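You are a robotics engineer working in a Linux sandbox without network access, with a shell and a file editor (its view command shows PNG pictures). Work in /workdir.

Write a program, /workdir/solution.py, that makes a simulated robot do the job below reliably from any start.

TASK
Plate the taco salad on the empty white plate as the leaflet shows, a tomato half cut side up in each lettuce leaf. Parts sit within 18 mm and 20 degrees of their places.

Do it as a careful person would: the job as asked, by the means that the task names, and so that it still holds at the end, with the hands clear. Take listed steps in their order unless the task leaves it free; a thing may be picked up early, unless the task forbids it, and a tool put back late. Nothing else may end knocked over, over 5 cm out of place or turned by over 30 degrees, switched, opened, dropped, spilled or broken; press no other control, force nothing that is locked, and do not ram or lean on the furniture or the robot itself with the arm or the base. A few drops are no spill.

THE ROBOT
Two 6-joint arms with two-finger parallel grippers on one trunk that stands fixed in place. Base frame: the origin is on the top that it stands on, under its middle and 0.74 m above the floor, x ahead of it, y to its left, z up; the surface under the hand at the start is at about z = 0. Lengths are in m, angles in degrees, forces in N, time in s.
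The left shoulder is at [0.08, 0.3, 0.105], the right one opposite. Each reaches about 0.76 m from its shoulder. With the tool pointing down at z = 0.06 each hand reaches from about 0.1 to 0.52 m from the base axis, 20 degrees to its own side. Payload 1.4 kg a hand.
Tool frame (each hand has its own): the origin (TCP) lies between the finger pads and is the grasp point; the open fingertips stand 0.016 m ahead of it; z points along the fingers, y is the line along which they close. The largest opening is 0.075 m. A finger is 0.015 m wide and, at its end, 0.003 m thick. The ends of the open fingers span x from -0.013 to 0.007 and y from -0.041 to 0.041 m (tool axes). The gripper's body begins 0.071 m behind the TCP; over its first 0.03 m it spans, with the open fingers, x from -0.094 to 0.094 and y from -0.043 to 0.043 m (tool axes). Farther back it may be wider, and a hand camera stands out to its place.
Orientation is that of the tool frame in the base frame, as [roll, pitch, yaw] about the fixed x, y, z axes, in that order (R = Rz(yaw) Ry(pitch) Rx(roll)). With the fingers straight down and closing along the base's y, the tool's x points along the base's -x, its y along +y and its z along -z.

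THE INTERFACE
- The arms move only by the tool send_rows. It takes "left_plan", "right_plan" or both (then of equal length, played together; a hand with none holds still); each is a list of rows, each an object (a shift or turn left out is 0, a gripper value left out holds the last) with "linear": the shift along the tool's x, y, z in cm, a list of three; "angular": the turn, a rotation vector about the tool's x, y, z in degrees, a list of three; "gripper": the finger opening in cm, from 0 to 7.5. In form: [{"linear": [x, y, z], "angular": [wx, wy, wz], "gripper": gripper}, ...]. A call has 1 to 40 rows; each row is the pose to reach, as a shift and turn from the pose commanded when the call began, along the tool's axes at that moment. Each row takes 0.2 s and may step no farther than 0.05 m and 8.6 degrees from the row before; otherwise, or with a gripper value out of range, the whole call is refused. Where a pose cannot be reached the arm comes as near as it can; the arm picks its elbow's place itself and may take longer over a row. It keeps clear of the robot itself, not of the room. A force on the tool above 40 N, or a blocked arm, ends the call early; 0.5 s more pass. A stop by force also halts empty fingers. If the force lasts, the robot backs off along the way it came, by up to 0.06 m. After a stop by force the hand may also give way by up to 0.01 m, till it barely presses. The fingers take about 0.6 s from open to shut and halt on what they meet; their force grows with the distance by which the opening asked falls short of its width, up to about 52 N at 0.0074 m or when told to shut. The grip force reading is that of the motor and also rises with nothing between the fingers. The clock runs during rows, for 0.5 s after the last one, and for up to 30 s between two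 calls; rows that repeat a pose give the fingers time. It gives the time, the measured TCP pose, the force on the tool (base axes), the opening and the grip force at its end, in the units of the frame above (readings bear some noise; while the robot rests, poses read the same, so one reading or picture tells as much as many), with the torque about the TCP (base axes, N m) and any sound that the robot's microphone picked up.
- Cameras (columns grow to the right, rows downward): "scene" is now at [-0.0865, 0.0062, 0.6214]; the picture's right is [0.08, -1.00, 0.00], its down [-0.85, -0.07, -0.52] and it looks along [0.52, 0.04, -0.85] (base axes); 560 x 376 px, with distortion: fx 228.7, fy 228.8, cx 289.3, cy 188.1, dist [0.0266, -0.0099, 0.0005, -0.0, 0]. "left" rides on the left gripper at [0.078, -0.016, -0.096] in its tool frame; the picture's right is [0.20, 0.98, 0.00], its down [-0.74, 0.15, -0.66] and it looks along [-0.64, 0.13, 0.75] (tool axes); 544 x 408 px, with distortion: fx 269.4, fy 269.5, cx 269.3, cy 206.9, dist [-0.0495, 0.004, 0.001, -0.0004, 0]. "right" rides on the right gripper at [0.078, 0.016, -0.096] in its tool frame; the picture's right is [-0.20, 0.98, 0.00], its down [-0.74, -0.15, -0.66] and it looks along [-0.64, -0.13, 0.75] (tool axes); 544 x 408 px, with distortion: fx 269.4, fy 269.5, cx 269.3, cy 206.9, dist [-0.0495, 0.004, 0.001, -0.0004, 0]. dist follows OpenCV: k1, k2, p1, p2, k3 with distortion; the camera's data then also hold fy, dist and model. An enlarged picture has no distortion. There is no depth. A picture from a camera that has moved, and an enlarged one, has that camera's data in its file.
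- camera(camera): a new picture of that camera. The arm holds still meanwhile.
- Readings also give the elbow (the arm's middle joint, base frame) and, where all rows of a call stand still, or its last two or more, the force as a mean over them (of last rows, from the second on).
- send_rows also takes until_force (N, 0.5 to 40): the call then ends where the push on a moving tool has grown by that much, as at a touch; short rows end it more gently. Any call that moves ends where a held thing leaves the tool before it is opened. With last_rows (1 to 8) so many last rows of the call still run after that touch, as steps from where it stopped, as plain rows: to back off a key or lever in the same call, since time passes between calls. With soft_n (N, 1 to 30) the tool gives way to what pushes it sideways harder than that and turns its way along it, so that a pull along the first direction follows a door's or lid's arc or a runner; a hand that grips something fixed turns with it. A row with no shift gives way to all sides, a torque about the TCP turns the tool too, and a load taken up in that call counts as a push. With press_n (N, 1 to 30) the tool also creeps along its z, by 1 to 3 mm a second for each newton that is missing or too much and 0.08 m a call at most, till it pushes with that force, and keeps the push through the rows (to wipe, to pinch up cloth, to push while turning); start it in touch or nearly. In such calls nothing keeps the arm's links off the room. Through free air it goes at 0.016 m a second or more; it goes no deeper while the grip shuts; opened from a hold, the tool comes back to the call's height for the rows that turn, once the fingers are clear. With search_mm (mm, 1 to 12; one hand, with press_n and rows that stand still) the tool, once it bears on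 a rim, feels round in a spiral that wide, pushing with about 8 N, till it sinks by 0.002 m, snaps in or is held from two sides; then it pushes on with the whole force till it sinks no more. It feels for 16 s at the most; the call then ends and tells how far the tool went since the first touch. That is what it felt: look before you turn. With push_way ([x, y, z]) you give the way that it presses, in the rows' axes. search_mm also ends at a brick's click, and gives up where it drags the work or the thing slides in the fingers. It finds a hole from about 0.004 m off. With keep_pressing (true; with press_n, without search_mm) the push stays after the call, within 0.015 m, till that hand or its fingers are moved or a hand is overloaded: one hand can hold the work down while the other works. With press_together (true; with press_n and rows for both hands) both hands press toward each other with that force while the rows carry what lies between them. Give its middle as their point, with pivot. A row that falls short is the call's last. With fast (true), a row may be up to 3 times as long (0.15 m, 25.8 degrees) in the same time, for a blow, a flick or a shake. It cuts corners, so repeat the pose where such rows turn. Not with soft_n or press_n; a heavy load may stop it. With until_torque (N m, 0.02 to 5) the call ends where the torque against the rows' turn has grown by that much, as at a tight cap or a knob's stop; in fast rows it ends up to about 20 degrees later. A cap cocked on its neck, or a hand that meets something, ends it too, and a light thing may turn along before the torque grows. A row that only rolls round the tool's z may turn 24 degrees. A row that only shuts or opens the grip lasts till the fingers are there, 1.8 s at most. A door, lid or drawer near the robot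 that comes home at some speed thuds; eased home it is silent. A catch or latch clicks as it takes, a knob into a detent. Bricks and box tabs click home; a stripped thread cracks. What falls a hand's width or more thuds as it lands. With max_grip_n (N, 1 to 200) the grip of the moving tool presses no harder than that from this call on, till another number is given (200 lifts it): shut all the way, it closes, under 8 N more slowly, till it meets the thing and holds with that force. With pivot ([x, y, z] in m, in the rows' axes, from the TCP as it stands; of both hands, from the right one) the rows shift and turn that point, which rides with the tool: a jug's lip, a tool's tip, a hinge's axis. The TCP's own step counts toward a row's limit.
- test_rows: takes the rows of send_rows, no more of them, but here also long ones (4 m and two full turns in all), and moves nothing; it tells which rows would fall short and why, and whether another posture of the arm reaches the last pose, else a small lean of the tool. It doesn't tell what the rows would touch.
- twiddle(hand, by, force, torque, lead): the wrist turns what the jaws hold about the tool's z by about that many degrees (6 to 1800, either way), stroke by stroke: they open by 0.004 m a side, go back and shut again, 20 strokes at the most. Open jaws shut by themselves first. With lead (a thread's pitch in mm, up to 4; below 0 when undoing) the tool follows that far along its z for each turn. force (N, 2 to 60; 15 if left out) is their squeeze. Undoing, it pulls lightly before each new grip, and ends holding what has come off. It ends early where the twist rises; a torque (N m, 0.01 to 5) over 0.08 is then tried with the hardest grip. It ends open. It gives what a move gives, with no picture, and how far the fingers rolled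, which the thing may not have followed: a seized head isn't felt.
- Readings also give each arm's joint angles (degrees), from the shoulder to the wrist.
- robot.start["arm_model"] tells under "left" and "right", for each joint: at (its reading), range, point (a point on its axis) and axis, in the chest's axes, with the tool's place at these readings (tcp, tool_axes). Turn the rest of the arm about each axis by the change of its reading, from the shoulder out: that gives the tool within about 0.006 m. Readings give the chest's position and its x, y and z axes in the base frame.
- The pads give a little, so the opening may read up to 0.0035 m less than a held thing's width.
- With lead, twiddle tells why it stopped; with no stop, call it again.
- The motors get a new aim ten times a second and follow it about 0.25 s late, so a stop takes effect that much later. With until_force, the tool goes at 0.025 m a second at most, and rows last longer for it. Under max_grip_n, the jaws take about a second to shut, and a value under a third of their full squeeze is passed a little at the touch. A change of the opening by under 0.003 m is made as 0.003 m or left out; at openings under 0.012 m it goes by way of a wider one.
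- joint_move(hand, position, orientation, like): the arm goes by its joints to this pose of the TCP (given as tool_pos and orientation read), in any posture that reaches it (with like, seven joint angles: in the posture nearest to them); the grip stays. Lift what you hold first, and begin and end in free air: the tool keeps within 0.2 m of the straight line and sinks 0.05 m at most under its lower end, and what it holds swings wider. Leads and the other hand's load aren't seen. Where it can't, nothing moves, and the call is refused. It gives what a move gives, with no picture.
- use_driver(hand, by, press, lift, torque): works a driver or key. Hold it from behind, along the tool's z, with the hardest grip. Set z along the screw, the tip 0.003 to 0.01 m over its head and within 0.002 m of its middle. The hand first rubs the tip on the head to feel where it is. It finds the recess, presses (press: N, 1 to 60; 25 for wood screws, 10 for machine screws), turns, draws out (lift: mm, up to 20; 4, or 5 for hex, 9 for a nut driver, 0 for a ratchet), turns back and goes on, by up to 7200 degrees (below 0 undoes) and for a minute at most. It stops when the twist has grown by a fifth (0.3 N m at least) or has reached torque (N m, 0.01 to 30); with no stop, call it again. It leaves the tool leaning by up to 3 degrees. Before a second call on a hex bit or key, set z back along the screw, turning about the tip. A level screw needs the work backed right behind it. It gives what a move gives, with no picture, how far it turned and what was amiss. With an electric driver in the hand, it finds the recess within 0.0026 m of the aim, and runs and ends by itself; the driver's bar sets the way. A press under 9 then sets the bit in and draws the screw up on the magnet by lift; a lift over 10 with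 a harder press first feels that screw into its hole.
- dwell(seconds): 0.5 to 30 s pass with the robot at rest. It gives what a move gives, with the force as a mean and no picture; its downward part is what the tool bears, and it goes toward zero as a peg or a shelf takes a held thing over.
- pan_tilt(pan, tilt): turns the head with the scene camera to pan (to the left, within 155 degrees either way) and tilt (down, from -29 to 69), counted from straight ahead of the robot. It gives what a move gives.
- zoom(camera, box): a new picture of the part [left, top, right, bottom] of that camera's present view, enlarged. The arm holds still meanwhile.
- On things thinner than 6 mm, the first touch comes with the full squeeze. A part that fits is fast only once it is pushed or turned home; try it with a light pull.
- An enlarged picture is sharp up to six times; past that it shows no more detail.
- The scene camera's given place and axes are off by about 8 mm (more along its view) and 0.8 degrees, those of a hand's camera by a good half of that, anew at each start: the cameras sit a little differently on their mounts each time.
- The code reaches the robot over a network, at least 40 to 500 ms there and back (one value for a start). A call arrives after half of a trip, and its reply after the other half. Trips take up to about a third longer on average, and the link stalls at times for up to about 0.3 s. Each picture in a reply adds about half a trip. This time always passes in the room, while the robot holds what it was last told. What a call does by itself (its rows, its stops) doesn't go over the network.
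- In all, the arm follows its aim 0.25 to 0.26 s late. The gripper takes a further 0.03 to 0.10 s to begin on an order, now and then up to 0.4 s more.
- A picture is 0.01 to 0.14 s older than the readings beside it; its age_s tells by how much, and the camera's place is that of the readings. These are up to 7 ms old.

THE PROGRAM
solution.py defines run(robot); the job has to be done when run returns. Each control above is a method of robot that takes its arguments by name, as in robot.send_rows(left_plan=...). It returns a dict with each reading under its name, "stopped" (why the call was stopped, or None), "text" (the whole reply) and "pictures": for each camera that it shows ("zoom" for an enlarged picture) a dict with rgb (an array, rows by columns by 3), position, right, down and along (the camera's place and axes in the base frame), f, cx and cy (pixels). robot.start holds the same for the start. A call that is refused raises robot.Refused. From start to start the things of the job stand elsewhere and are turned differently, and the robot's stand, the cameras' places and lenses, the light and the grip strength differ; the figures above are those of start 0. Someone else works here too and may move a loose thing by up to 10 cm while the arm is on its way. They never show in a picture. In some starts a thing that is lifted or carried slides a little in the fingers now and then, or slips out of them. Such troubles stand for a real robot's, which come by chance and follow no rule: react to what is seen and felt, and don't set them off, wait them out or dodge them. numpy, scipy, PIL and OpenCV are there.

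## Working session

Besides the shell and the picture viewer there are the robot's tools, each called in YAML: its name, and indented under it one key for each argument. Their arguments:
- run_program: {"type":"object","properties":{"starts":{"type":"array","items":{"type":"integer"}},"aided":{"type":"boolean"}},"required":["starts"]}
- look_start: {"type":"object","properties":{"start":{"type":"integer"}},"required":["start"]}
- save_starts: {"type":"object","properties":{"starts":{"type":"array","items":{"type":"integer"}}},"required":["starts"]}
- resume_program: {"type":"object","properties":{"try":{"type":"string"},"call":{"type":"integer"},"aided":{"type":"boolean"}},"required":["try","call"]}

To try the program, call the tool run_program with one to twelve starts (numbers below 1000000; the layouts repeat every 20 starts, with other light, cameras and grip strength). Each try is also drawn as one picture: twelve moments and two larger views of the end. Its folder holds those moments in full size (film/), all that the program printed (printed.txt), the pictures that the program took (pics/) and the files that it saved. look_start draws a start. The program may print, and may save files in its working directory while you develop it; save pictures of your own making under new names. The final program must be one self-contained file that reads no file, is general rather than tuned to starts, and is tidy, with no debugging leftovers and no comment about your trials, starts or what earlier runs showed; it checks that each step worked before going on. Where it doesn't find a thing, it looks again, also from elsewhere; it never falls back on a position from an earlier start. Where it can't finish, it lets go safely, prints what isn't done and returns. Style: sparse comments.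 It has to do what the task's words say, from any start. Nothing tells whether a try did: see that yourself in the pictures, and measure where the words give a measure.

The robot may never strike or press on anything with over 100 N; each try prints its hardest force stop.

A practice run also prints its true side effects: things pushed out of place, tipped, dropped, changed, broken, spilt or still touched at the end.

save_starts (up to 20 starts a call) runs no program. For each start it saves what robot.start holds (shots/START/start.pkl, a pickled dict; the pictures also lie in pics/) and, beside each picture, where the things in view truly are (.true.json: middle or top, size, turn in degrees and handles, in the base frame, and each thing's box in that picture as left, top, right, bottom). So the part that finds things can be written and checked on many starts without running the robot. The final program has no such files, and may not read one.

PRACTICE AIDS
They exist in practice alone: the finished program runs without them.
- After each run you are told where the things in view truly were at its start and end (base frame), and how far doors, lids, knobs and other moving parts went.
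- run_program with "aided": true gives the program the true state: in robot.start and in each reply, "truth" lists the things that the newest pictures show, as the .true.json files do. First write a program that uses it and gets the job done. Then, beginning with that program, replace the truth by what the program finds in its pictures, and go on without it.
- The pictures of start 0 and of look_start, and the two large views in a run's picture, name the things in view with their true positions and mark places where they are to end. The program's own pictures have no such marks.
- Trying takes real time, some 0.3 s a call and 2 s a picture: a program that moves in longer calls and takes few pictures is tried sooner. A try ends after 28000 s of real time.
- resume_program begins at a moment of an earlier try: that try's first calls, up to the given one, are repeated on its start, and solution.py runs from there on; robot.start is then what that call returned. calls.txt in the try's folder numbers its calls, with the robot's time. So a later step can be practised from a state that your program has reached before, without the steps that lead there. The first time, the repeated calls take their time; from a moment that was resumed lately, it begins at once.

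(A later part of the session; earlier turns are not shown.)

```bash
cd /workdir; sed -n 560,1160p solution.py
```

```text
def shrunk(mask, by):
    return ~grown(~mask, by)


def filled(mask):
    mask = mask.astype(np.uint8)
    contours = cv2.findContours(mask, cv2.RETR_EXTERNAL, cv2.CHAIN_APPROX_SIMPLE)[0]
    return cv2.drawContours(mask, contours, -1, 1, -1) > 0


def blobs(mask, least=1):
    count, labels, stats, _ = cv2.connectedComponentsWithStats(mask.astype(np.uint8))
    return [labels == i for i in range(1, count) if stats[i, cv2.CC_STAT_AREA] >= least]


def touching(mask, seeds):
    labels = cv2.connectedComponents(mask.astype(np.uint8))[1]
    return np.isin(labels, labels[seeds & mask])


def depth_inside(mask):
    return cv2.distanceTransform(mask.astype(np.uint8), cv2.DIST_L2, cv2.DIST_MASK_PRECISE)


def blurred(field, sigma):
    return cv2.GaussianBlur(field.astype(np.float32), (0, 0), max(sigma, 0.5))


def sample(field, pixels):
    flat = pixels.reshape(-1, pixels.shape[-2], 2).astype(np.float32)
    return cv2.remap(field, flat, None, cv2.INTER_LINEAR, borderValue=np.nan).reshape(pixels.shape[:-1])


def colours(view, scale):
    """Masks of the colours that tell the things apart; scale is in pixels a metre."""
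    balanced = blurred(view.rgb, 0.0003 * scale) / view.white.astype(np.float32)
    hue, sat, value = cv2.split(cv2.cvtColor(balanced, cv2.COLOR_RGB2HSV))
    hue = np.where(hue > 320, hue - 360, hue)
    green = (hue > np.where(sat > 0.55, 47, 57)) & (hue < 150) & (value > 0.1) & ~view.blocked
    green &= sat > np.interp(value, (0.1, 0.2, 0.3, 0.6), (0.75, 0.45, 0.38, 0.17))
    lit = (value > 0.2) & ~view.blocked
    browns = hue[lit & (sat > 0.4) & (hue < 50) & ~grown(lit & (sat > 0.55) & (hue < 24), 0.006 * scale)]
    # From close by, red is taken to reach nearly up to the browns round it: a cut face seen aslant looks orange.
    close = view.T[2, 3] < 0.35 and len(browns) > 500
    red = lit & (sat > 0.55) & (hue < (np.clip(np.percentile(browns, 1) - 6, 24, 28) if close else 24))
    pink = lit & (sat > 0.24) & (hue < 19)
    glare = (np.abs(hue) < 14) & (sat > 0.09) & (sat < 0.55) & (value > 0.9) & ~view.blocked
    ripe = filled(touching(red | pink | glare, red | glare & pink))
    pale = blurred(balanced[..., 2] / (balanced[..., 0] + 0.01), 0.0007 * scale)
    skin = green & (sat > 0.7) & (hue > 72)
    nested = grown(touching(ripe, grown(green, 0.003 * scale)), 0.0015 * scale)
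    return {
        'green': green,
        'leafy': filled(green | nested),
        'lit leafy': filled(green & (value > 0.18) | nested),
        'skin': skin,
        'flesh': green & ~skin,
        'red': red | glare,
        'ripe': ripe,
        'scarlet': red & (hue > 10.5) & (sat > 0.7),
        'core': shrunk(ripe, 0.001 * scale) & (pale > np.percentile(pale[red] if red.any() else 1, 25) + 0.08),
        'blue': (hue > 190) & (hue < 250) & (sat > 0.25) & (value > 0.08),
        'dark': (balanced[..., 1] < 0.18) | ripe,
        'black': ~red & (value < 0.3),
        'meat': blurred(balanced[..., 1], 0.001 * scale) < 0.25,
        'white': (sat < 0.24) & (value > 0.3),
        'wood': (hue > 26) & (hue < 50) & (sat > 0.4),
    }


def search(cost, T, spread, rounds=18, count=160):
    """The cheapest pose near T, by drawing poses ever closer round the best ones."""
    mean, cover, spread = np.zeros(6), np.eye(6), np.array(spread)
    for _ in range(rounds):
        drawn = RANDOM.multivariate_normal(mean, cover, count, method='cholesky')
        best = drawn[np.argsort(cost(nudged(T, drawn * spread)))[:count // 8]]
        cover = 0.35 * cover + 0.65 * (best - mean).T @ (best - mean) / len(best) + 1e-8 * np.eye(6)
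        mean = best.mean(0)
    return nudged(T, mean * spread)


class Matcher:
    """Tells how badly poses of a part fit a view: 0 is a perfect fit, 1 is none."""

    def __init__(self, view, near):
        self.view, self.lenient = view, False
        self.scale = view.focal[0] / max((near - view.T[:3, 3]) @ view.T[:3, 2], 0.05)
        self.masks = colours(view, self.scale)
        red, green, blue = cv2.split(np.log(blurred(view.rgb, 0.0004 * self.scale) + 4))
        self.whole = {'tan': red - blue, 'light': red + green}
        self.hide([])

    def hide(self, parts):
        """Leaves out what these parts cover."""
        self.hidden, self.fields = self.view.blocked.copy(), {}
        for part in parts:
            self.hidden |= grown(self.view.cover(part.points), 0.001 * self.scale)

    def field(self, name):
        """The distance into a mask in metres; not a number where the view is blocked."""
        if name not in self.whole:
            mask = self.masks[name]
            signed = np.where(mask, depth_inside(mask) - 0.5, 0.5 - depth_inside(~mask)) / self.scale
            self.whole[name] = np.clip(signed, -1, 1)
        if name not in self.fields:
            self.fields[name] = np.where(self.hidden, np.nan, self.whole[name]).astype(np.float32)
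        return self.fields[name]

    def at(self, name, T, points):
        return sample(self.field(name), self.view.project(apply(T, points)))

    def eye(self, T):
        return (inv(T) @ self.view.T[:, 3])[:, :3]

    def mean(self, costs, weights=1.0):
        seen = np.isfinite(costs) * weights
        unseen = 0.3 + (0 if self.lenient else (weights - seen).sum(1))
        return ((np.nan_to_num(costs) * seen).sum(1) + 0.25 * unseen) / (seen.sum(1) + unseen)

    def in_sight(self, kind, T):
        """The share of the part that this view would show."""
        return np.isfinite(self.at('light', T, SHAPES[kind])).mean(-1)

    def verdict(self, kind, T):
        """The misfit of what can be seen, in units of the most that a true match has."""
        self.lenient = True
        misfit = self.misfit(kind, T[None])[0]
        self.lenient = False
        return misfit / LIMITS[kind]

    def misfit(self, kind, T):
        if kind == 'bowl':
            return self.bowl_misfit(T)
        off, weights = self.lip_offsets(kind, T) if kind in LIPS else self.outline_offsets(kind, T)
        total = self.mean(np.tanh(np.hypot(off, 0.0003) / 0.003) - 0.1, weights)
        for name, (points, normals) in MARKS[kind]:
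            rays = self.eye(T)[:, None] - points
            facing = np.clip(3 * (rays * normals).sum(2) / np.linalg.norm(rays, axis=2) - 0.3, 0, 1)
            total += 0.25 * self.mean(0.5 - 0.5 * np.tanh(self.at(name, T, points) / 0.0007 + 0.5), facing)
        return total

    def outline_offsets(self, kind, T):
        pixels = self.view.project(apply(T, SHAPES[kind])).astype(np.float32)
        corners = np.take_along_axis(pixels, (pixels @ WAYS.T).argmax(1)[..., None], 1)
        sides = np.roll(corners, 1, 1) - corners
        lengths = np.tile(np.linalg.norm(sides, axis=2), 3) + 1e-6
        outline = np.hstack([corners + share * sides for share in (0.1, 0.5, 0.9)])
        off = sample(self.field(OUTLINES[kind]), outline) - BLEED
        if OUTLINES[kind] == 'leafy':
            # Very dark green may as well be the part's shadow.
            off = np.minimum(off, np.maximum(sample(self.field('lit leafy'), outline) - BLEED, 0.2 * off))
        return off, lengths / lengths.mean(1, keepdims=True)

    def lip_offsets(self, kind, T):
        """A pot's lip shows its outer edge on the far side and its inner edge on the near side."""
        outer, inner = (self.at(name, T, points) for name, points in zip(LIPS[kind], POT_LIPS))
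        towards = self.eye(T)[:, :2] / np.linalg.norm(self.eye(T)[:, :2], axis=1, keepdims=True)
        return np.where(towards @ POT_LIPS[0][:, :2].T > 0.007, inner, outer), 1.0

    def bowl_misfit(self, T):
        eye = self.eye(T)[:, None]

        def open_to_view(points):
            crossing = points + (eye - points) * (0.0265 - points[:, 2:]) / (eye[..., 2:] - points[:, 2:])
            return np.clip((0.052 - np.linalg.norm(crossing[..., :2], axis=2)) / 0.004, 0, 1)

        filling = np.vstack([ring(radius, 0.003, count=24) for radius in (0.024, 0.034, 0.041)])
        lettuce = filling[:48][filling[:48, 0] > 0.004] + 0.009 * UP
        meat = filling[filling[:, 0] < -0.008] + 0.002 * UP
        inside = lambda name, points: 0.5 + 0.5 * np.tanh(self.at(name, T, points) / 0.002)
        total = 0.3 * self.mean(np.abs(open_to_view(lettuce) - inside('green', lettuce)))
        total += 0.3 * self.mean(np.abs(open_to_view(meat) - inside('meat', meat)))
        total += 0.3 * self.mean(np.maximum(inside('meat', RIM), inside('green', RIM)))
        if self.lenient:
            total += 0.4 * np.maximum(self.mean(1 - inside('meat', meat), open_to_view(meat)) - 0.4, 0)
            shown = self.mean(open_to_view(filling) * np.maximum(inside('meat', filling), inside('green', filling)))
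            total += 3 * np.maximum(0.2 - shown, 0)
        pixels = self.view.project(apply(T, RIM))
        along = np.roll(pixels, -1, 1) - np.roll(pixels, 1, 1)
        across = along[..., ::-1] * [-1, 1] * self.scale / (np.linalg.norm(along, axis=2, keepdims=True) + 1e-9)
        beside = lambda name, by: sample(self.field(name), pixels + across * by)
        step = sum(beside('tan', -by) - beside('tan', by) for by in (0.0015, 0.004))
        ridge = 2 * beside('light', 0) - beside('light', 0.0025) - beside('light', -0.0025)
        rays = eye - RIM
        skyline = np.clip(2.5 - (rays[..., :2] * RIM[:, :2]).sum(2) / (0.011 * rays[..., 2]), 0, 1)
        total += 0.3 * self.mean(0.5 - 0.5 * np.tanh(step / 0.6), skyline)
        return total + 0.3 * self.mean(0.5 - 0.5 * np.tanh(ridge / 0.6))


# ------------------------------------------------ plate, leaflet, calibration

FLOOR, BOARD = 0.006, 0.007
PLATE_RIM = ring(0.146, 0.0225, count=144)
SHEET = np.array([[0.0, 0.21, 0.003], [0.0, -0.21, 0.003], [0.146, -0.21, 0.266], [0.146, 0.21, 0.266]])
FINGERTIPS = np.array([[0.004, -0.0397, 0.016], [0.004, 0.0397, 0.016]])


def best_on_grid(score, centre, steps, counts):
    axes = [c + s * np.arange(-n, n + 1) for c, s, n in zip(centre, steps, counts)]
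    grid = np.stack(np.meshgrid(*axes), -1).reshape(-1, len(axes))
    scores = np.concatenate([score(part) for part in np.array_split(grid, len(grid) // 4000 + 1)])
    return grid[scores.argmax()], scores.max()


def woodiness(view):
    """High on wood, low on china; not a number on food and on the robot's dark parts."""
    white = view.white
    if white is None:
        white = np.median(view.rgb[view.rgb[..., 2] >= np.percentile(view.rgb[..., 2], 92)], 0)
    red, green, blue = cv2.split(blurred(view.rgb, 0.8) / white.astype(np.float32))
    other = (np.maximum(red, blue) < 0.24) | (green > 1.12 * red) & (green > 1.2 * blue) | (red > 2.1 * green)
    return np.where(grown(other, 2) | view.blocked, np.nan, (red - blue) / (red + blue + 0.06))


def rim_edges(view, T, plate, reach):
    """Points of the plate's rim, with where they show in the picture and the edge's normal there."""
    points = (PLATE_RIM + plate)[(PLATE_RIM + plate - T[:3, 3]) @ T[:3, 2] > 0.04]
    pixels = view.project(points, T)
    along = view.project(points + np.cross(UP, points - plate) * 0.01, T) - pixels
    normals = along[:, ::-1] * [-1, 1] / (np.linalg.norm(along, axis=1, keepdims=True) + 1e-9)
    steps = np.arange(-reach - 1.25, reach + 1.3, 0.25)
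    profile = sample(woodiness(view), pixels[:, None] + steps[:, None] * normals[:, None])
    rise = np.nan_to_num(profile[:, 10:] - profile[:, :-10])
    found = rise.max(1) > 0.12
    return points[found] - plate, (pixels + steps[rise.argmax(1) + 5, None] * normals)[found], normals[found]


def rim_misfit(view, T, plate, edges):
    points, pixels, normals = edges
    return ((view.project(points + plate, T) - pixels) * normals).sum(1)


def find_rim(view):
    """The plate's middle on the table and the edges of its rim. The camera may be nearer or farther than given."""
    field = woodiness(view)

    def score(spots):
        inner, outer = (sample(field, view.project(np.c_[spots, np.zeros(len(spots))][:, None]
                                                   + ring(r, 0.0225, count=36))) for r in (0.137, 0.156))
        return np.nan_to_num(np.clip(outer - inner, -0.2, 0.2)).mean(1)

    xy, strength = best_on_grid(score, (0.36, 0.0), (0.006, 0.006), (48, 64))
    if strength < 0.08:
        return None, None
    spot, eye = np.r_[xy, 0], view.T[:3, 3] - PLATE_RIM.mean(0)
    for reach in np.array([0.015, 0.007, 0.004]) * view.focal[0] / np.linalg.norm(spot - eye):
        edges = rim_edges(view, view.T, spot, reach)
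        spot = least_squares(lambda p: np.r_[rim_misfit(view, view.T, p, edges), p[2] / 0.02], spot, loss='soft_l1').x
    return (eye + (spot - eye) * eye[2] / (eye - spot)[2], edges) if len(edges[0]) > 50 else (None, None)


def find_leaflet(view, plate):
    """The pose of the middle of the leaflet's foot, with x away from the reader, or None."""
    blue = np.log(cv2.GaussianBlur(view.rgb[..., 2].astype(np.float32), (0, 0), 0.8) + 5)
    sides = np.roll(SHEET, -1, 0) - SHEET
    outline = (SHEET + np.linspace(0.05, 0.95, 12)[:, None, None] * sides).reshape(-1, 3)
    inward = np.tile(np.roll(sides / np.linalg.norm(sides, axis=1, keepdims=True), -1, 0), (12, 1))

    def contrast(rows, band):
        turn = rot_z(rows[:, 2])
        T = pose(turn, plate) @ pose(rot(np.outer(rows[:, 3], [0, 1, 0])), rows[:, :3] * [1, 1, 0])
        inner, outer = (sample(blue, view.project(apply(T, outline + side * band * inward))) for side in (1, -1))
        return np.nan_to_num(np.tanh((inner - outer) / 0.35)).mean(1)

    best, _ = best_on_grid(lambda rows: contrast(rows, 0.01),
                           (0.2, 0, 0, 0), (0.012, 0.015, 4 * DEG, 0), (11, 11, 18, 0))
    for step in (0.004, 0.002, 0.001):
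        best, strength = best_on_grid(lambda rows: contrast(rows, 0.003 + step), best,
                                      step * np.array([1, 1, 4, 5]), (5, 4, 4, 3))
    return pose(rot_z(best[2]), plate) @ pose(p=best[:3] * [1, 1, 0]) if strength > 0.45 else None


def table_direction(view, near):
    """The direction square to the table's long edges, close to this one."""
    wood = colours(view, 300)['wood']
    edge = view.on_level(np.argwhere(wood & ~shrunk(wood, 1))[:, ::-1], 0)
    angles = near + np.arange(-7, 7.1, 0.25) * DEG
    counts = np.array([[np.histogram(edge @ way, np.arange(-1 + phase, 1 + phase - 0.003, 0.006))[0]
                        for phase in (0, 0.002, 0.004)] for way in heading(angles)])
    return angles[(counts ** 3).sum((1, 2)).argmax()]


def fingertips(view, T):
    """Where the tips of the open fingers show against the plate, given the camera's pose in the tool frame."""
    grey = cv2.GaussianBlur(view.rgb.max(2).astype(np.float32), (0, 0), 0.7)
    tips = np.full((2, 2), np.nan)
    for tip, (u, v) in zip(tips, view.project(FINGERTIPS, T).astype(int)):
        window = grey[v - 35:v + 50, u - 35:u + 35]
        dark = window < (np.percentile(window, 3) + np.median(window)) / 2 - 0.1 * np.median(window)
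        fingers = [blob for blob in blobs(dark, 60) if blob[-1].any() and not blob[0].any()]
< truncated lines 292-327 >
...ead."""
    data = []
    for arm, shots, overview in rounds:
        plate, rim = find_rim(overview)
        tips = np.nanmedian([fingertips(view, inv(read) @ view.given) for view, read in shots], 0)
        data.append((plate, tips, rim, [seek_rim(view, plate, read[:3, 3]) for view, read in shots]))
    per_arm = np.repeat([0.1, 0.035, 0.004, 0.007], [2, 6, 3, 3])
    spread = np.r_[0.005, 0.005, 0.012, [0.01] * 3, np.tile(per_arm, len(rounds))]

    def misfit(x):
        result = [x / spread]
        for (arm, shots, overview), (plate, tips, rim, edges), y in zip(rounds, data, x[6:].reshape(-1, 14)):
            plate, seat = plate + [y[0], y[1], 0], nudged(arm.mount, y[8:]) @ inv(arm.mount)
            T = head.view.given @ nudged(np.eye(4), x[:6]) @ inv(head.view.given) @ overview.given
            result.append(rim_misfit(overview, T, plate, rim) * 60 / overview.focal[0])
            for (view, read), seen in zip(shots, edges):
                T = arm.true_pose(read, y[2:8]) @ seat @ inv(read) @ view.given
                result.append(rim_misfit(view, T, plate, seen) * 0.1)
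            result.append(np.nan_to_num(view.project(FINGERTIPS, seat @ inv(read) @ view.given) - tips).ravel())
        return np.concatenate(result)

    fit = least_squares(misfit, np.zeros(len(spread)), x_scale=spread, loss='soft_l1', ftol=1e-4)
    head.seat = nudged(np.eye(4), fit.x[:6])
    for (arm, _, _), y in zip(rounds, fit.x[6:].reshape(-1, 14)):
        arm.offsets, arm.seat = y[2:8], nudged(arm.mount, y[8:]) @ inv(arm.mount)


# --------------------------------------------------------------- the table

STOCK = {'bowl': 1, 'salsa': 1, 'sour cream': 1, 'leaf': 3, 'lime': 2, 'tomato': 3}
SEEDS = {'bowl': ('green', 300, 0.04), 'salsa': ('ripe', 350, 0.03), 'sour cream': ('blue', 100, 0.027),
         'leaf': ('leafy', 700, 0.018), 'lime': ('leafy', 300, 0.016), 'tomato': ('scarlet', 130, 0.015)}
TIPPING = {'bowl': 0.08, 'salsa': 0.08, 'sour cream': 0.08, 'leaf': 0.12, 'lime': 0.15, 'tomato': 0.4}
TILES = [[(0, 1), (0, -1), (-0.7, -1), (-0.7, 1), (-1, 0)], [(0, -2), (0, 2), (-1, -2), (-1, 2), (1, -1.5), (1, 1.5)]]
LEAF_FLOOR = 0.003
# A part that has slipped from the fingers may lie this high, on top of another, and tip more than usual.
PERCHES = (0.0, 0.018, 0.034)
FALLEN_TIPPING = {**TIPPING, 'bowl': 0.16, 'salsa': 0.28, 'sour cream': 0.28}


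class Part:
    def __init__(self, kind, T, doubt=0.0, perch=0.0, fell=False):
        self.kind, self.T, self.doubt, self.perch, self.fell = kind, T, doubt, perch, fell
        self.stops = self.snags = 0
        self.hidden = False

    @property
    def points(self):
        return apply(self.T, SHAPES[self.kind])

    def surroundings(self, margin):
        return np.vstack([self.points + step for step in ring(margin, 0, count=4)])


def tipping_cost(kind, tilt, tip):
    usual = tilt / tip
    if kind == 'tomato':
        return np.interp(tilt / DEG, (0, 58, 75, 160, 175), (0, 0.02, 0.25, 0.25, 0.06))
    return 0.008 * np.minimum(usual, 4) + (0 if kind == 'lime' else 0.05 * np.maximum(usual - 4, 0) ** 2)


def mirrored(T, eye):
    """The other pose of a tomato half that has the same outline: its cut face turned toward the eye, or away."""
    face = apply(T, 0.008 * UP)
    sight = (face - eye) / np.linalg.norm(face - eye)
    axis = T[:3, 2] - 2 * (T[:3, 2] @ sight) * sight
    other = pose(rot(swing(axis)), face - 0.008 * axis)
    rise = Part('tomato', other).points[:, 2].min() - Part('tomato', T).points[:, 2].min()
    return shifted(other, -rise * sight / sight[2])


def holds(leaf, T):
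    return leaf.kind == 'leaf' and np.linalg.norm(apply(inv(leaf.T), T[:3, 3])[:2] / (0.036, 0.018)) < 1


def resting(kind, T, level):
    """The poses T, raised or lowered till the part stands on this level."""
    return shifted(T, np.multiply.outer(level - apply(T, SHAPES[kind])[..., 2].min(-1), UP))


class Table:
    """What is known of the things on the table."""

    def __init__(self, head):
        self.head, self.parts, self.disproved, self.fallen = head, [], [], {}
        self.plate = self.leaflet = self.facing = None

    @property
    def layout(self):
        return pose(rot_z(self.facing), self.plate)

    def on_plate(self, T):
        return gap(T, pose(p=self.plate)) < 0.135

    def missing(self):
        return [kind for kind, count in STOCK.items() if sum(part.kind == kind for part in self.parts) < count]

    def ground(self, matcher, kind, T):
        """The height of what a part stands on, and how unsure that is."""
        if self.on_plate(T):
            return FLOOR + LEAF_FLOOR * (kind == 'tomato' and any(holds(part, T) for part in self.parts)), 0.002
        if kind in ('bowl', 'salsa', 'sour cream'):
            return 0.004, 0.004
        around = apply(T, SHAPES[kind] * [1.3, 1.3, 0]) * [1, 1, 0]
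        pale = (matcher.at('white', pose(), around) > 0).sum()
        wood = (matcher.at('wood', pose(), around) > 0).sum()
        return (BOARD if pale > 2 * wood else 0.0), (0.002 if min(pale, wood) < 0.1 * (pale + wood) else 0.004)

    def level(self, matcher, kind, T, perch):
        level, unsure = (perch, 0.007) if perch else self.ground(matcher, kind, T)
        return level, np.hypot(unsure, matcher.view.height_doubt)

    def borne(self, part):
        """Whether something under the part stands high enough to bear it on its perch."""
        tops = [other.points[:, 2].max() for other in self.parts
                if not other.fell and gap(other.T, part.T) < np.abs(SHAPES[other.kind]).max() + 0.015]
        on_rim = abs(gap(part.T, pose(p=self.plate)) - 0.138) < 0.018
        return part.perch < max([PLATE_RIM[0, 2] * on_rim, *tops]) + 0.006

    def fit(self, matcher, kind, T, reach, axes=(UP,), perch=0.0):
        """A standing part's pose near T, and the verdict on it. Its axis is one of these unless they fit far worse."""
        eye = matcher.view.T[:3, 3]
        matcher.hide([part for part in self.parts if not holds(part, T) and not holds(Part(kind, T), part.T)
                      and 0.03 < gap(part.T, T) < 0.16
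                      and np.linalg.norm(part.T[:3, 3] - eye) < np.linalg.norm(T[:3, 3] - eye)])
        start = T

        def cost(poses):
            rise = apply(poses, SHAPES[kind][::3])[..., 2].min(1) - level
            astray = np.linalg.norm(poses[:, :2, 3] - start[:2, 3], axis=1) / (2 * reach)
            return (matcher.misfit(kind, poses) + 0.02 * (rise / unsure) ** 2 + 0.01 * astray ** 2
                    + tipping_cost(kind, tilt_of(poses), tip))

        tip = (FALLEN_TIPPING if kind in self.fallen else TIPPING)[kind]
        level, unsure = self.level(matcher, kind, T, perch)
        if reach > 0.008:
            grid = shifted(T, np.mgrid[-7:8, -7:8, :1].reshape(3, -1).T * reach / 3)
            T = grid[(cost(grid) - 0.4 * matcher.in_sight(kind, grid)).argmin()]
        T = search(cost, T, [0.005, 0.005, 0.002, tip, tip, 0.2], 12)
        if kind == 'bowl':
            turned = T @ pose(rot_z(np.arange(48) * 7.5 * DEG))
            T = turned[cost(turned).argmin()]
        level, unsure = self.level(matcher, kind, T, perch)
        guesses = [T, mirrored(T, eye)] if kind == 'tomato' and tilt_of(T) > 0.4 else [T]
        fits = np.array([search(cost, guess, [0.002, 0.002, 0.002, tip / 2, tip / 2, 0.05], 10) for guess in guesses])
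        tipped = fits[cost(fits).argmin()]
        guesses = resting(kind, pose(rot(swing(np.array(axes))) @ rot_z(yaw_of(tipped)), tipped[:3, 3]), level)
        fits = np.array([search(cost, guess, [0.003, 0.003, 0.002, 0, 0, 0.08], 9) for guess in guesses])
        plain = fits[cost(fits).argmin()]
        costs = cost(np.array([plain, tipped]))
        T = plain if costs[0] < costs[1] + (0.11 if kind == 'leaf' else 0.07) else tipped
        return T, matcher.verdict(kind, T)

    def track(self, matcher, part, reach, close=False):
        """Finds a known part again near where it was. Tells whether it is there; None if the view doesn't show."""
        matcher.hide([])
        if matcher.in_sight(part.kind, part.T) < 0.3:
            return None
        axes = [part.T[:3, 2]] * close + [UP] * (part.kind == 'tomato' or not close)
        T, verdict = self.fit(matcher, part.kind, part.T, reach, axes, part.perch)
        for perch in PERCHES if close and part.fell else ():
            guess = shifted(levelled(T), matcher.view.lift(T[:3, 3], perch - part.perch))
            other, misfit = self.fit(matcher, part.kind, guess, reach, perch=perch)
            if misfit < min(verdict - 0.03, 0.7) and self.borne(Part(part.kind, other, perch=perch)):
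                T, verdict, part.perch = other, misfit, perch
        share, expected = matcher.in_sight(part.kind, T), matcher.in_sight(part.kind, part.T)
        if verdict < 1 and (share > 0.75 or share > 0.45 and (close or gap(T, part.T) > 0.008)):
            part.T = T
            return True
        gone = expected > 0.3 and matcher.verdict(part.kind, part.T) > 1.6 and (verdict > 1.3 or share < 0.12)
        return False if gone else None

    def possible(self, spot):
        ahead, aside, _ = apply(inv(self.leaflet), spot)
        return (ahead < 0 or abs(aside) > 0.26) and 0.06 < np.linalg.norm(spot[:2]) < 0.9 and spot[0] > -0.05

    def detect(self, matchers):
        """Adds the missing parts that show in these views, keeping the best matches of each kind."""
        for kind in self.missing():
            known, tried, cut_off = len(self.parts), set(), []
            room = STOCK[kind] - sum(part.kind == kind for part in self.parts)
            for matcher in matchers * 2 if kind in ('leaf', 'lime', 'tomato') else matchers:
                for spots in self.unexplained(matcher, kind):
                    if (matcher, *spots[1]) not in tried:
                        tried.add((matcher, *spots[1]))
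                        for perch in PERCHES if kind in self.fallen else PERCHES[:1]:
                            cut_off += self.try_at(matcher, kind, spots + matcher.view.lift(spots, perch), perch)
            for part in cut_off:
                if not self.twin(part):
                    spot = part.T[:3, 3]
                    self.try_at(Matcher(self.head.zoom(part.surroundings(0.06)), spot), kind, spot[None], part.perch)
            self.parts[known:] = sorted(self.parts[known:], key=lambda part: part.doubt)[:room]

    def twin(self, part):
        """The known part that lies where this one would."""
        return next((other for other in self.parts
                     if gap(other.T, part.T) < 0.02 and (part.kind, other.kind) != ('tomato', 'leaf')), None)

    def unexplained(self, matcher, kind):
        """For each patch of this kind's colour that no known part covers, its middle and its thickest spot."""
        name, least, height = SEEDS[kind]
        mask = filled(grown(matcher.masks[name], 0.001 * matcher.scale))
        for part in self.parts:
            if part.kind != 'leaf' or kind != 'tomato':
                mask &= ~grown(matcher.view.cover(part.points), 0.003 * matcher.scale)
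        for blob in blobs(mask, least * 1e-6 * matcher.scale ** 2):
            thickest = np.unravel_index(depth_inside(blob).argmax(), blob.shape)[::-1]
            spots = matcher.view.on_level([np.argwhere(blob).mean(0)[::-1], thickest], height)
            if self.possible(spots[0]):
                yield spots

    def try_at(self, matcher, kind, spots, perch):
        """Adds a part that fits near these spots; one that the picture's edge cuts off is given back instead."""
        turns = rot_z(np.arange(24) * 15 * DEG)
        if kind == 'tomato':
            turns = np.concatenate([turns[::2] @ rot([tip, 0, 0]) for tip in (0.0, 0.45, 0.9, 3.0)])
        elif kind in LIPS and kind in self.fallen:
            turns = np.concatenate([turns[::2] @ rot([tip, 0, 0]) for tip in (0.0, 0.35, 0.7, 1.0)])
        elif kind == 'bowl' and kind in self.fallen:
            turns = np.concatenate([turns, *(lean @ turns[::2] for lean in rot(ring(0.5, 0, count=8)))])
        offsets = np.vstack([ring(radius, 0, count=8) for radius in (0.001, 0.006, 0.013, 0.025)])
        if kind == 'bowl':
            spots = spots - 0.007 * UP
        poses = pose(turns[:, None, None], spots[:, None] + offsets).reshape(-1, 4, 4)
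        poses = resting(kind, poses, perch or 0.005)
        matcher.hide([])
        scores = matcher.misfit(kind, poses)
        if scores.min() > 0.85:
            return []
        T, verdict = self.fit(matcher, kind, poses[scores.argmin()], 0.005, perch=perch)
        verdict += np.clip(2 * (gap(self.fallen.get(kind, T), T) - 0.1), 0, 0.4)
        refuted = sum(old.kind == kind and old.perch == perch and gap(old.T, T) < 0.02 for old in self.disproved)
        part = Part(kind, T, verdict + 0.4 * refuted + 0.12 * bool(perch), perch, kind in self.fallen)
        if not self.borne(part):
            return []
        if (np.abs(matcher.view.project(part.points) / matcher.view.size - 0.5) > 0.5).any():
            return [part] if verdict < 1 else []
        twin = self.twin(part)
        around = ring(np.abs(SHAPES[kind]).max() + 0.012, 0) + T[:3, 3] * [1, 1, 0]
        ground = np.fmax(*(matcher.at(name, pose(), around) for name in ('wood', 'white')))
        if verdict < 0.9 and matcher.in_sight(kind, T) > 0.3 and (self.on_plate(T) or (ground > 0).mean() > 0.2):
            if twin is None:
                self.parts.append(part)
            elif twin.kind == kind and part.doubt < twin.doubt:
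                twin.T, twin.doubt, twin.perch = T, part.doubt, perch
        return []

    def follow_plate(self, view):
        """Takes the plate's place from this view, and with it that of what lies on it. Gives how far it has moved."""
        plate = find_rim(view)[0]
        if plate is None:
            return 0.0
        moved = np.linalg.norm(plate - self.plate)
        for part in self.parts:
            if moved > 0.006 and self.on_plate(part.T):
                part.T = shifted(part.T, plate - self.plate)
        self.plate = plate
        return moved

    def survey(self):
        """Looks at all parts from the head, and searches the table for those that aren't where they were."""
        self.follow_plate(self.head.look())
        waiting = sorted(self.parts, key=lambda part: part.T[0, 3])
        centres, matchers = [self.plate], []
        while centres:
            centre = centres.pop()
            near = [part for part in waiting if gap(part.T, pose(p=centre)) < 0.2]
            points = [part.surroundings(0.03) for part in near]
            view = self.head.zoom(np.vstack(points + [ring(0.165, 0.02) + centre] * (centre is self.plate)))
            if centre is self.plate:
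                self.follow_plate(view)
            matcher = Matcher(view, centre)
            for part in near:
                waiting.remove(part)
                if self.track(matcher, part, 0.005) is False and not (part.fell or part.hidden):
```

```bash
cd /workdir; sed -n 1160,1500p solution.py
```

```text
                if self.track(matcher, part, 0.005) is False and not (part.fell or part.hidden):
                    self.parts.remove(part)
            matchers.append(matcher)
            centres = [part.T[:3, 3] for part in waiting[:1]]
        known = list(self.parts)
        for tiles in TILES:
            if self.missing() or any(part.doubt > 0.75 for part in self.parts[len(known):]):
                centres = [apply(self.layout, np.array([0.03 + 0.24 * x, 0.27 * y, 0.02])) for x, y in tiles]
                matchers += [Matcher(self.head.zoom(ring(0.2, 0) + centre), centre) for centre in centres]
                self.parts = list(known)
                self.detect(matchers)


# ---------------------------------------------------------------- planning

# The leaflet's steps: each part with its bearing from the plate's middle, counted from the far side.
STEPS = [[('bowl', None)],
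         [('leaf', 0), ('leaf', 68), ('leaf', -68)],
         [('tomato', 0), ('tomato', 68), ('tomato', -68)],
         [('sour cream', -156), ('salsa', 156)],
         [('lime', 115), ('lime', -115)]]
CIRCLE = 0.091
FACING = {'bowl': -90 * DEG, 'leaf': 90 * DEG, 'lime': -90 * DEG}
PERIOD = {'bowl': 360 * DEG, 'leaf': 180 * DEG, 'lime': 360 * DEG}
FOOTPRINT = {'bowl': (0.059, 0.059), 'leaf': (0.0425, 0.023), 'lime': (0.023, 0.014), 'tomato': (0.0155, 0.0155),
             'salsa': (0.0225, 0.0225), 'sour cream': (0.0225, 0.0225)}
WIDTH = {'bowl': 0.007, 'leaf': 0.046, 'lime': 0.042, 'tomato': 0.0304, 'salsa': 0.045, 'sour cream': 0.045}
# The grip force, in N, for the parts that are firm enough to shut on.
SQUEEZE = {'lime': 4, 'salsa': 6, 'sour cream': 6}
# How far a part may lean when it is set down, in degrees.
LEAN = {'bowl': 0, 'leaf': 12, 'lime': 8, 'tomato': 20, 'salsa': 3, 'sour cream': 3}
HAND_BALLS = np.array([[0, 0, 0, 0.025], [-0.004, 0, -0.06, 0.068],
                       [0.071, 0, -0.1, 0.036], [-0.045, 0, -0.092, 0.081]])
SPINS = wrap(np.arange(24) * 15 * DEG)
NEVER = 1e3


def grasps(kind):
    """Tool poses in the part's frame, by style and spin; those of one style differ by the part's symmetry."""
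    def grasp(spin, roll, pitch, point, depth):
        R = rot_z(spin * DEG) @ rot([roll * DEG, 0, 0]) @ rot([0, pitch * DEG, 0]) @ DOWN
        return pose(R, point + R @ [0.002, 0, depth - 0.016])

    pitches = (-30, -20, -10, 0, 10, 20, 30)
    if kind == 'bowl':
        return np.array([[grasp(fold + side * 90, side * 26, pitch, heading(fold * DEG) * 0.0475 + 0.016 * UP, 0.008)]
                         for fold in np.arange(22.5, 360, 45) for side in (-1, 1) for pitch in (-12, 0, 12)])
    if kind == 'lime':
        return np.array([[grasp(spin, roll, pitch, np.array([0, -0.0045, -0.004]), 0.004)]
                         for spin in (-90, 90) for roll in (-5, 0, 5) for pitch in (-55, -45, *pitches, 45, 55)])
    if kind == 'leaf':
        return np.array([[grasp(spin, roll, pitch, 0.01 * UP, 0.013) for spin in (0, 180)]
                         for roll in (-8, 0, 8) for pitch in pitches])
    if kind == 'tomato':
        return np.array([[grasp(spin, roll, pitch, 0.007 * UP, 0.0095) for spin in range(0, 360, 15)]
                         for roll in (-10, 0, 10) for pitch in (-50, -40, *pitches, 40, 50)])
    return np.array([[grasp(spin, roll, pitch, 0.005 * UP, 0.011) for spin in range(0, 360, 15)]
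                     for roll in (-4, 0, 4) for pitch in pitches])


GRASPS = {kind: grasps(kind) for kind in STOCK}


def canted(tools, bowl):
    """The tool poses, leaned away from the bowl about the fingertips till its wall jams between the fingers."""
    tips = tools @ pose(p=0.016 * UP)
    out = (tips - bowl.T)[..., :3, 3] * [1, 1, 0]
    out /= np.linalg.norm(out, axis=-1, keepdims=True)
    angle = 16 * DEG + np.maximum(0, -out @ bowl.T[:3, 2])
    turn = rot(np.cross(UP, out) * angle[..., None])
    return pose(turn @ tips[..., :3, :3], tips[..., :3, 3]) @ pose(p=-0.016 * UP)


class Planner:
    """Chooses grasps and set-down poses that the arms reach with room to spare."""

    def __init__(self, table, arms):
        self.table, self.arms = table, arms
        self.failed = []

    def avoid(self, arm, tool, cost, spread=0.25):
        self.failed.append((arm, tool, cost, spread))

    def shunned(self, arm, tools, around):
        """The cost of these tool poses for being like those that have failed here."""
        return sum(cost / (1 + (turn_from(T, tools) / spread) ** 2) for which, T, cost, spread in self.failed
                   if which is arm and gap(T, around) < 0.07)

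    def body_room(self, tools):
        """Roughly how far the hand stays from the head's post and the arms' feet."""
        balls, rooms = apply(tools, HAND_BALLS[:, :3]), []
        for start, way, radius in [(np.zeros(3), np.array([-0.16, 0, 0.6]), 0.03),
                                   *((arm.chain.base, 0.098 * UP, 0.062) for arm in self.arms)]:
            share = np.clip((balls - start) @ way / (way @ way), 0, 1)
            rooms.append(np.linalg.norm(balls - start - share[..., None] * way, axis=-1) - radius - HAND_BALLS[:, 3])
        return np.min(rooms, (0, -1))

    def wall_room(self, tools):
        """How far the hand stays from the wall behind the leaflet."""
        ahead = apply(inv(self.table.leaflet) @ tools, np.array([[-0.048, 0, -0.16], [0.0, 0, -0.06]]))[..., 0]
        return SHEET[2, 0] - 0.115 - ahead.max(-1)

    def way(self, arm, goal):
        """Poses that lead high over the table and round the post to this one, drawn in if the wall may be near."""
        stops = [shifted(T, UP * max(0, 0.125 - T[2, 3])) for T in (arm.tool, goal)]
        if self.table.leaflet is None or self.wall_room(arm.between(*stops)).min() < 0.01:
            bearings = [np.arctan2(*(T[:3, 3] - arm.chain.base)[1::-1]) for T in stops]
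            stops[1:1] = [arm.folded(arm.outward * max(arm.outward * bearing, -1.0)) for bearing in bearings]
        for i in range(len(stops) - 1, 0, -1):
            leg = arm.between(stops[i - 1], stops[i])
            room = self.body_room(leg)
            if room.min() < min(0.02, room[0] - 0.002, room[-1] - 0.002) and abs(leg[room.argmin(), 1, 3]) < 0.2:
                stops.insert(i, shifted(leg[room.argmin()], [0.04 - room.min(), 0, 0]))
        return [*stops, goal]

    def rooms(self, points, part, around):
        """How far these sets of points stay from each thing but this part; around is the pose that it has or gets."""
        table = self.table
        x, y, z = np.moveaxis(apply(inv(table.leaflet), points), -1, 0)
        out = np.linalg.norm(points[..., :2] - table.plate[:2], axis=-1)
        rooms = [np.maximum(0.48 * z - 0.88 * x - 0.012, np.abs(y) - 0.22),
                 np.maximum(np.abs(out - 0.142) - 0.004, z - 0.022)]
        for other in table.parts:
            if other is not part and gap(other.T, around) < 0.26:
                a, b = FOOTPRINT[other.kind]
                x, y, _ = np.moveaxis((points - other.T[:3, 3]) @ rot_z(yaw_of(other.T)), -1, 0)
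                size = np.hypot(x / a, y / b) + 1e-6
                aside = (size - 1) * size / (np.hypot(x / a ** 2, y / b ** 2) + 1e-6)
                if part and part.kind == 'tomato' and holds(other, around):
                    aside = np.abs(aside) - 0.002
                rooms.append(np.maximum(aside, z - other.points[:, 2].max()))
        return np.min(rooms, -1)

    def hand_rooms(self, tools, opening, part, around):
        """The same for the hand at these poses and on its way there, and for its body over the table."""
        fingers = np.vstack([finger_points(opening, -1), finger_points(opening, 1)])
        points = apply(tools, np.vstack([BODY, fingers, fingers[::3] - 0.025 * UP]))
        return np.vstack([self.rooms(points, part, around), points[:, :len(BODY), 2].min(1) - 0.015])

    def costs(self, arm, tools, extra, opening, part, around, level, wanted):
        """The cost of each tool pose, from its reach, its tilt and the room round the hand."""
        slack = arm.slack(tools)[1]
        tips = apply(tools, np.array([[x, side * opening / 2, 0.016] for x in (-0.006, 0.005) for side in (-1, 1)]))
        cost = (extra + (np.arccos(-tools[:, 2, 2].clip(-1, 1)) / (22 * DEG)) ** 2 + NEVER * (slack < 0)
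                + np.maximum(0, 1 - slack / (6 * DEG)) ** 2 + 4 * np.maximum(0, 1 - slack / (1.5 * DEG)) ** 2
                + (np.maximum(0, 0.012 - np.minimum(self.body_room(tools), self.wall_room(tools))) / 0.007) ** 2
                + (np.maximum(0, level + 0.003 - tips[..., 2].min(1)) / 0.002) ** 2)
        order = np.argsort(cost)
        cost[order[600:]] += NEVER
        order = order[cost[order] < NEVER]
        if len(order):
            rooms = self.hand_rooms(tools[order], opening, part, around)
            cost[order] += ((np.maximum(0, wanted - rooms.min(0)) / 0.0025) ** 2
                            + (((0.014 - rooms.clip(0, 0.014)) / 0.009) ** 2).sum(0))
        return cost

    def set_down(self, arm, part, grasp, target, onward, keep=None):
        """The cheapest way to stand the part on the target with this grasp: its cost and the tool's pose.

        If the target is only a stop on the way, onward has a cost for each spin that the part may get there.
        Given a planned pose to keep near, it may twist and lean more, as the grasp is never quite the planned one."""
        kind, width, lean = part.kind, WIDTH[part.kind], LEAN[part.kind]
        spins = SPINS if onward or kind not in PERIOD else np.arange(0, 359 * DEG, PERIOD[kind])
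        twists, sizes = np.zeros(1), [lean / 2, lean] if lean else []
        if keep is not None:
            twists, sizes = np.radians([0] if spins is SPINS else [0, -6, 6]), [*sizes, lean + 3, lean + 7]
        leans = np.vstack([[0, 0, 0], *(ring(size * DEG, 0, count=8) for size in sizes)])
        nudges = np.zeros((1, 3))
        if kind in ('leaf', 'lime') and not onward:
            nudges = np.vstack([nudges, ring(0.0035, 0, count=8)]) @ target[:3, :3].T
        level = apply(target, SHAPES[kind])[:, 2].min()
        turns = target[:3, :3] @ rot_z(np.add.outer(spins, twists).ravel())
        poses = resting(kind, pose(rot(leans) @ turns[:, None], target[:3, 3]), level)
        poses = shifted(poses[:, :, None], nudges)
        turning = np.add.outer(onward or 0 * spins, 2.0 * (twists != 0))
        leaning = 1.5 * (np.linalg.norm(leans, axis=1) / (max(lean, 4) * DEG)) ** 2
        extra = (turning.reshape(-1, 1, 1) + leaning[:, None] + 0.7 * nudges.any(1)).ravel()
        tools = poses.reshape(-1, 4, 4) @ grasp
        extra = extra + turn_from(keep, tools) + self.shunned(arm, tools, target)
        cost = self.costs(arm, tools, extra, width + 0.007, part, target, level, 0.005)
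        return cost.min(), tools[cost.argmin()]

    def transfer(self, arm, part, target, onward=(), keep=None):
        """The cheapest way for this arm to bring the part to the target: its cost and the tool's pose at the pick."""
        styles = GRASPS[part.kind]
        tools = (part.T @ styles).reshape(-1, 4, 4)
        extra = turn_from(keep, tools) + self.shunned(arm, tools, part.T)
        setting = WIDTH[part.kind] + 0.011, part, part.T, part.points[:, 2].min(), 0.006
        if part.kind == 'bowl':
            over_lettuce = styles[:, 0, 0, 3] > 0
            extra = extra + over_lettuce + self.costs(arm, canted(tools, part), -4, *setting)
        picks = self.costs(arm, tools, extra, *setting).reshape(styles.shape[:2])
        best = (NEVER, None)
        for style in np.argsort(picks.min(1)):
            if picks[style].min() < best[0]:
                grasp = styles[style, picks[style].argmin()]
                cost = picks[style].min() + self.set_down(arm, part, grasp, target, onward)[0]
                if cost < best[0]:
                    best = (cost, part.T @ grasp)
        return best

    def halfway(self, part, target):
        """A free spot that both arms reach, before the plate or on it."""
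        table = self.table
        grid = np.array([[x, y, 0.0] for x in np.arange(-0.3, 0.11, 0.015) for y in np.arange(-0.18, 0.181, 0.015)])
        size, out = max(FOOTPRINT[part.kind]), np.linalg.norm(grid, axis=1)
        keep = (out < 0.125 - min(FOOTPRINT[part.kind]) - 0.005) | (out > 0.15 + size) & (grid[:, 0] < 0)
        spots, on_plate = apply(table.layout, grid[keep]), out[keep] < 0.13
        room = np.array([min([gap(other.T, pose(p=spot)) - max(FOOTPRINT[other.kind]) for other in table.parts
                              if other is not part] + [np.linalg.norm(spot) - 0.135]) for spot in spots])
        far = np.max([np.abs(np.linalg.norm(spots - arm.chain.base, axis=1) - 0.32) for arm in self.arms], 0)
        cost = (far / 0.08) ** 2 + (np.maximum(0, size + 0.03 - room) / 0.015) ** 2 + 1.0 * on_plate
        best = cost.argmin()
        return resting(part.kind, pose(target[:3, :3], spots[best]), FLOOR * on_plate[best])

    def onward(self, part, spot, target):
        """The cost of going on from this spot to the target, for each spin that the part may have there."""
        now, costs = part.T, []
        for spin in SPINS if part.kind in ('bowl', 'lime') else SPINS[:1]:
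            part.T = spot @ pose(rot_z(spin))
            costs.append(min(self.transfer(arm, part, target)[0] for arm in self.arms))
        part.T = now
        costs = np.minimum(costs, 45 + 3 * np.abs(SPINS))
        return (costs + np.maximum(np.roll(costs, 1), np.roll(costs, -1))) / 2

    def detour(self, arm, part, start, end):
        """The stops of a way between two tool poses that carries the part over as few others as may be."""
        direct, seat = arm.between(start, end), inv(start) @ part.T
        aside = heading(np.arctan2(*(end - start)[1::-1, 3]) + np.pi / 2)
        ways = [[start, end]] + [[start, shifted(middle, by * aside), end] for middle in direct[15:46:15]
                                 for by in np.arange(-0.15, 0.16, 0.03) if abs(by) < gap(start, end) - 0.02]
        paths = [np.concatenate([arm.between(A, B)[::2] for A, B in zip(way, way[1:])]) for way in ways]
        margins = np.array([[arm.slack(path)[1].min() / 5, self.body_room(path).min() - 0.015,
                             self.wall_room(path).min() - 0.075] for path in paths])
        costs = NEVER * (margins < np.minimum(margins[0] - 0.002, 0)).any(1)
        for i, path in enumerate(paths):
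            spots = (path @ seat)[:, :2, 3]
            risk = 1 + 1.0 * (np.abs(np.linalg.norm(spots - self.table.plate[:2], axis=1) - 0.135) < 0.02)
            risk += 100 * np.maximum(0, 1 - self.body_room(path) / 0.012)
            for other in self.table.parts:
                room = np.linalg.norm(spots - other.T[:2, 3], axis=1) - max(FOOTPRINT[other.kind])
                weight = 0 if other is part else 30 if other.kind == 'bowl' else 6
                risk += weight * np.clip(1 - (room - 0.7 * min(FOOTPRINT[part.kind])) / 0.012, 0, 1)
            costs[i] += np.linalg.norm(np.diff(spots, axis=0), axis=1) @ risk[1:] + 0.05 * (i > 0)
        return ways[costs.argmin()]

    def route(self, arm, part, start, end):
        """Poses that carry the part low from above one tool pose to above another."""
        grasp, stops = inv(part.T) @ start, self.detour(arm, part, start, end)
        shape = apply(inv(grasp), SHAPES[part.kind][::4])
        sag = np.clip(arm.aim[2, 3] - arm.read[2, 3] + 0.002, 0.011, 0.025)
        for height in sag + np.array([0.031, 0.046, 0.069]):
            raised = [shifted(T, UP * (height - apply(T, shape)[:, 2].min())) for T in stops]
            path = arm.leaned(np.concatenate([arm.between(A, B)[2::3] for A, B in zip(raised, raised[1:])]))
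            if all(self.rooms(apply(T, shape), part, T).min() > 0.007
                   and self.hand_rooms(T[None], arm.width, part, T).min() > 0.007 for T in shifted(path, -sag * UP)):
                break
        return raised


# ----------------------------------------------------------------- the job

MOST_TRIES = 6


def name_of(place):
    kind, bearing = place
    return kind if bearing is None else f'{kind} at {bearing} degrees'


class Cook:
    def __init__(self, robot):
        self.robot = robot
        self.head = Head(robot)
        self.arms = [Arm(robot, side) for side in ('left', 'right')]
        self.table = Table(self.head)
        self.planner = Planner(self.table, self.arms)
        self.tries = {place: 0 for step in STEPS for place in step}
        self.passed = set()

    def park(self):
        """Swings the arms aside, out of the head's sight and out of each other's way."""
        for arm in self.arms:
            for escape in (arm.sidestep, arm.retrace, arm.sidestep, None):
                if not arm.parked:
                    arm.parked = arm.move(*self.planner.way(arm, arm.folded(arm.outward * 110 * DEG, 0.28)), grip=0.075)
                if not arm.parked and escape:
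                    escape()
            if not arm.parked:
                raise Trouble(f'the {arm.side} arm is blocked')
            arm.trail = [arm.aim]

    def find_setting(self):
        """Finds the plate and the leaflet."""
        table = self.table
        for pan, tilt in ((8, 54), (-20, 50), (35, 50), (8, 40)):
            self.robot.pan_tilt(pan=pan, tilt=tilt)
            view = self.head.look()
            table.plate = find_rim(view)[0]
            table.leaflet = None if table.plate is None else find_leaflet(view, table.plate)
            if table.leaflet is not None:
                self.head.white = plate_colour(view, table.plate)
                return
        raise Trouble('the plate or the leaflet was not found')

    def view_plate(self, arm):
        """Views of the plate from the hand and from the head, taken while the plate stood still."""
        table = self.table
        for _ in range(4):
            x, y, _ = table.plate - arm.chain.base
            shots = []
            for roll, back, height in ((-1.2, 0.07, 0.1), (0.0, 0.08, 0.11), (1.2, 0.07, 0.1), (0.3, 0.075, 0.075)):
                yaw = np.arctan2(y, x) + roll * arm.outward
                tool = pose(rot_z(yaw) @ DOWN, table.plate - back * heading(yaw) + height * UP)
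                arm.move(*(self.planner.way(arm, tool) if arm.parked else [tool]))
                shots.append((arm.look(), arm.read))
            self.park()
            moved = table.follow_plate(self.head.look())
            overview = self.head.zoom(ring(0.17, 0.02) + table.plate)
            if max(moved, table.follow_plate(overview)) < 0.008:
                arm.white = np.mean([plate_colour(view, table.plate) for view, _ in shots], 0)
                return arm, shots, overview
        raise Trouble('the plate does not stand still')

    def prepare(self):
        table = self.table
        self.park()
        self.find_setting()
        calibrate(self.head, [self.view_plate(arm) for arm in self.arms])
        table.follow_plate(self.head.look())
        found = find_leaflet(self.head.view, table.plate)
        table.leaflet = table.leaflet if found is None else found
        table.facing = table_direction(self.head.view, yaw_of(table.leaflet))

    def lookouts(self, arm, kind):
        """Tool poses to search from: round the spot where such a part has fallen, then all over the table."""
        side, base = arm.outward, arm.chain.base
        to_plate = arm.chain.azimuth(pose(DOWN, self.table.plate))
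        stands = [(to_plate, 0.42, 0), (to_plate, 0.2, 0), (-1.2 * side, 0.2, 0), (-0.3 * side, 0.25, 0),
                  (-0.2 * side, 0.42, 0), (0.3 * side, 0.4, 0), (0.4 * side, 0.2, 0), (1.1 * side, 0.2, 0)]
        if kind in self.table.fallen:
```

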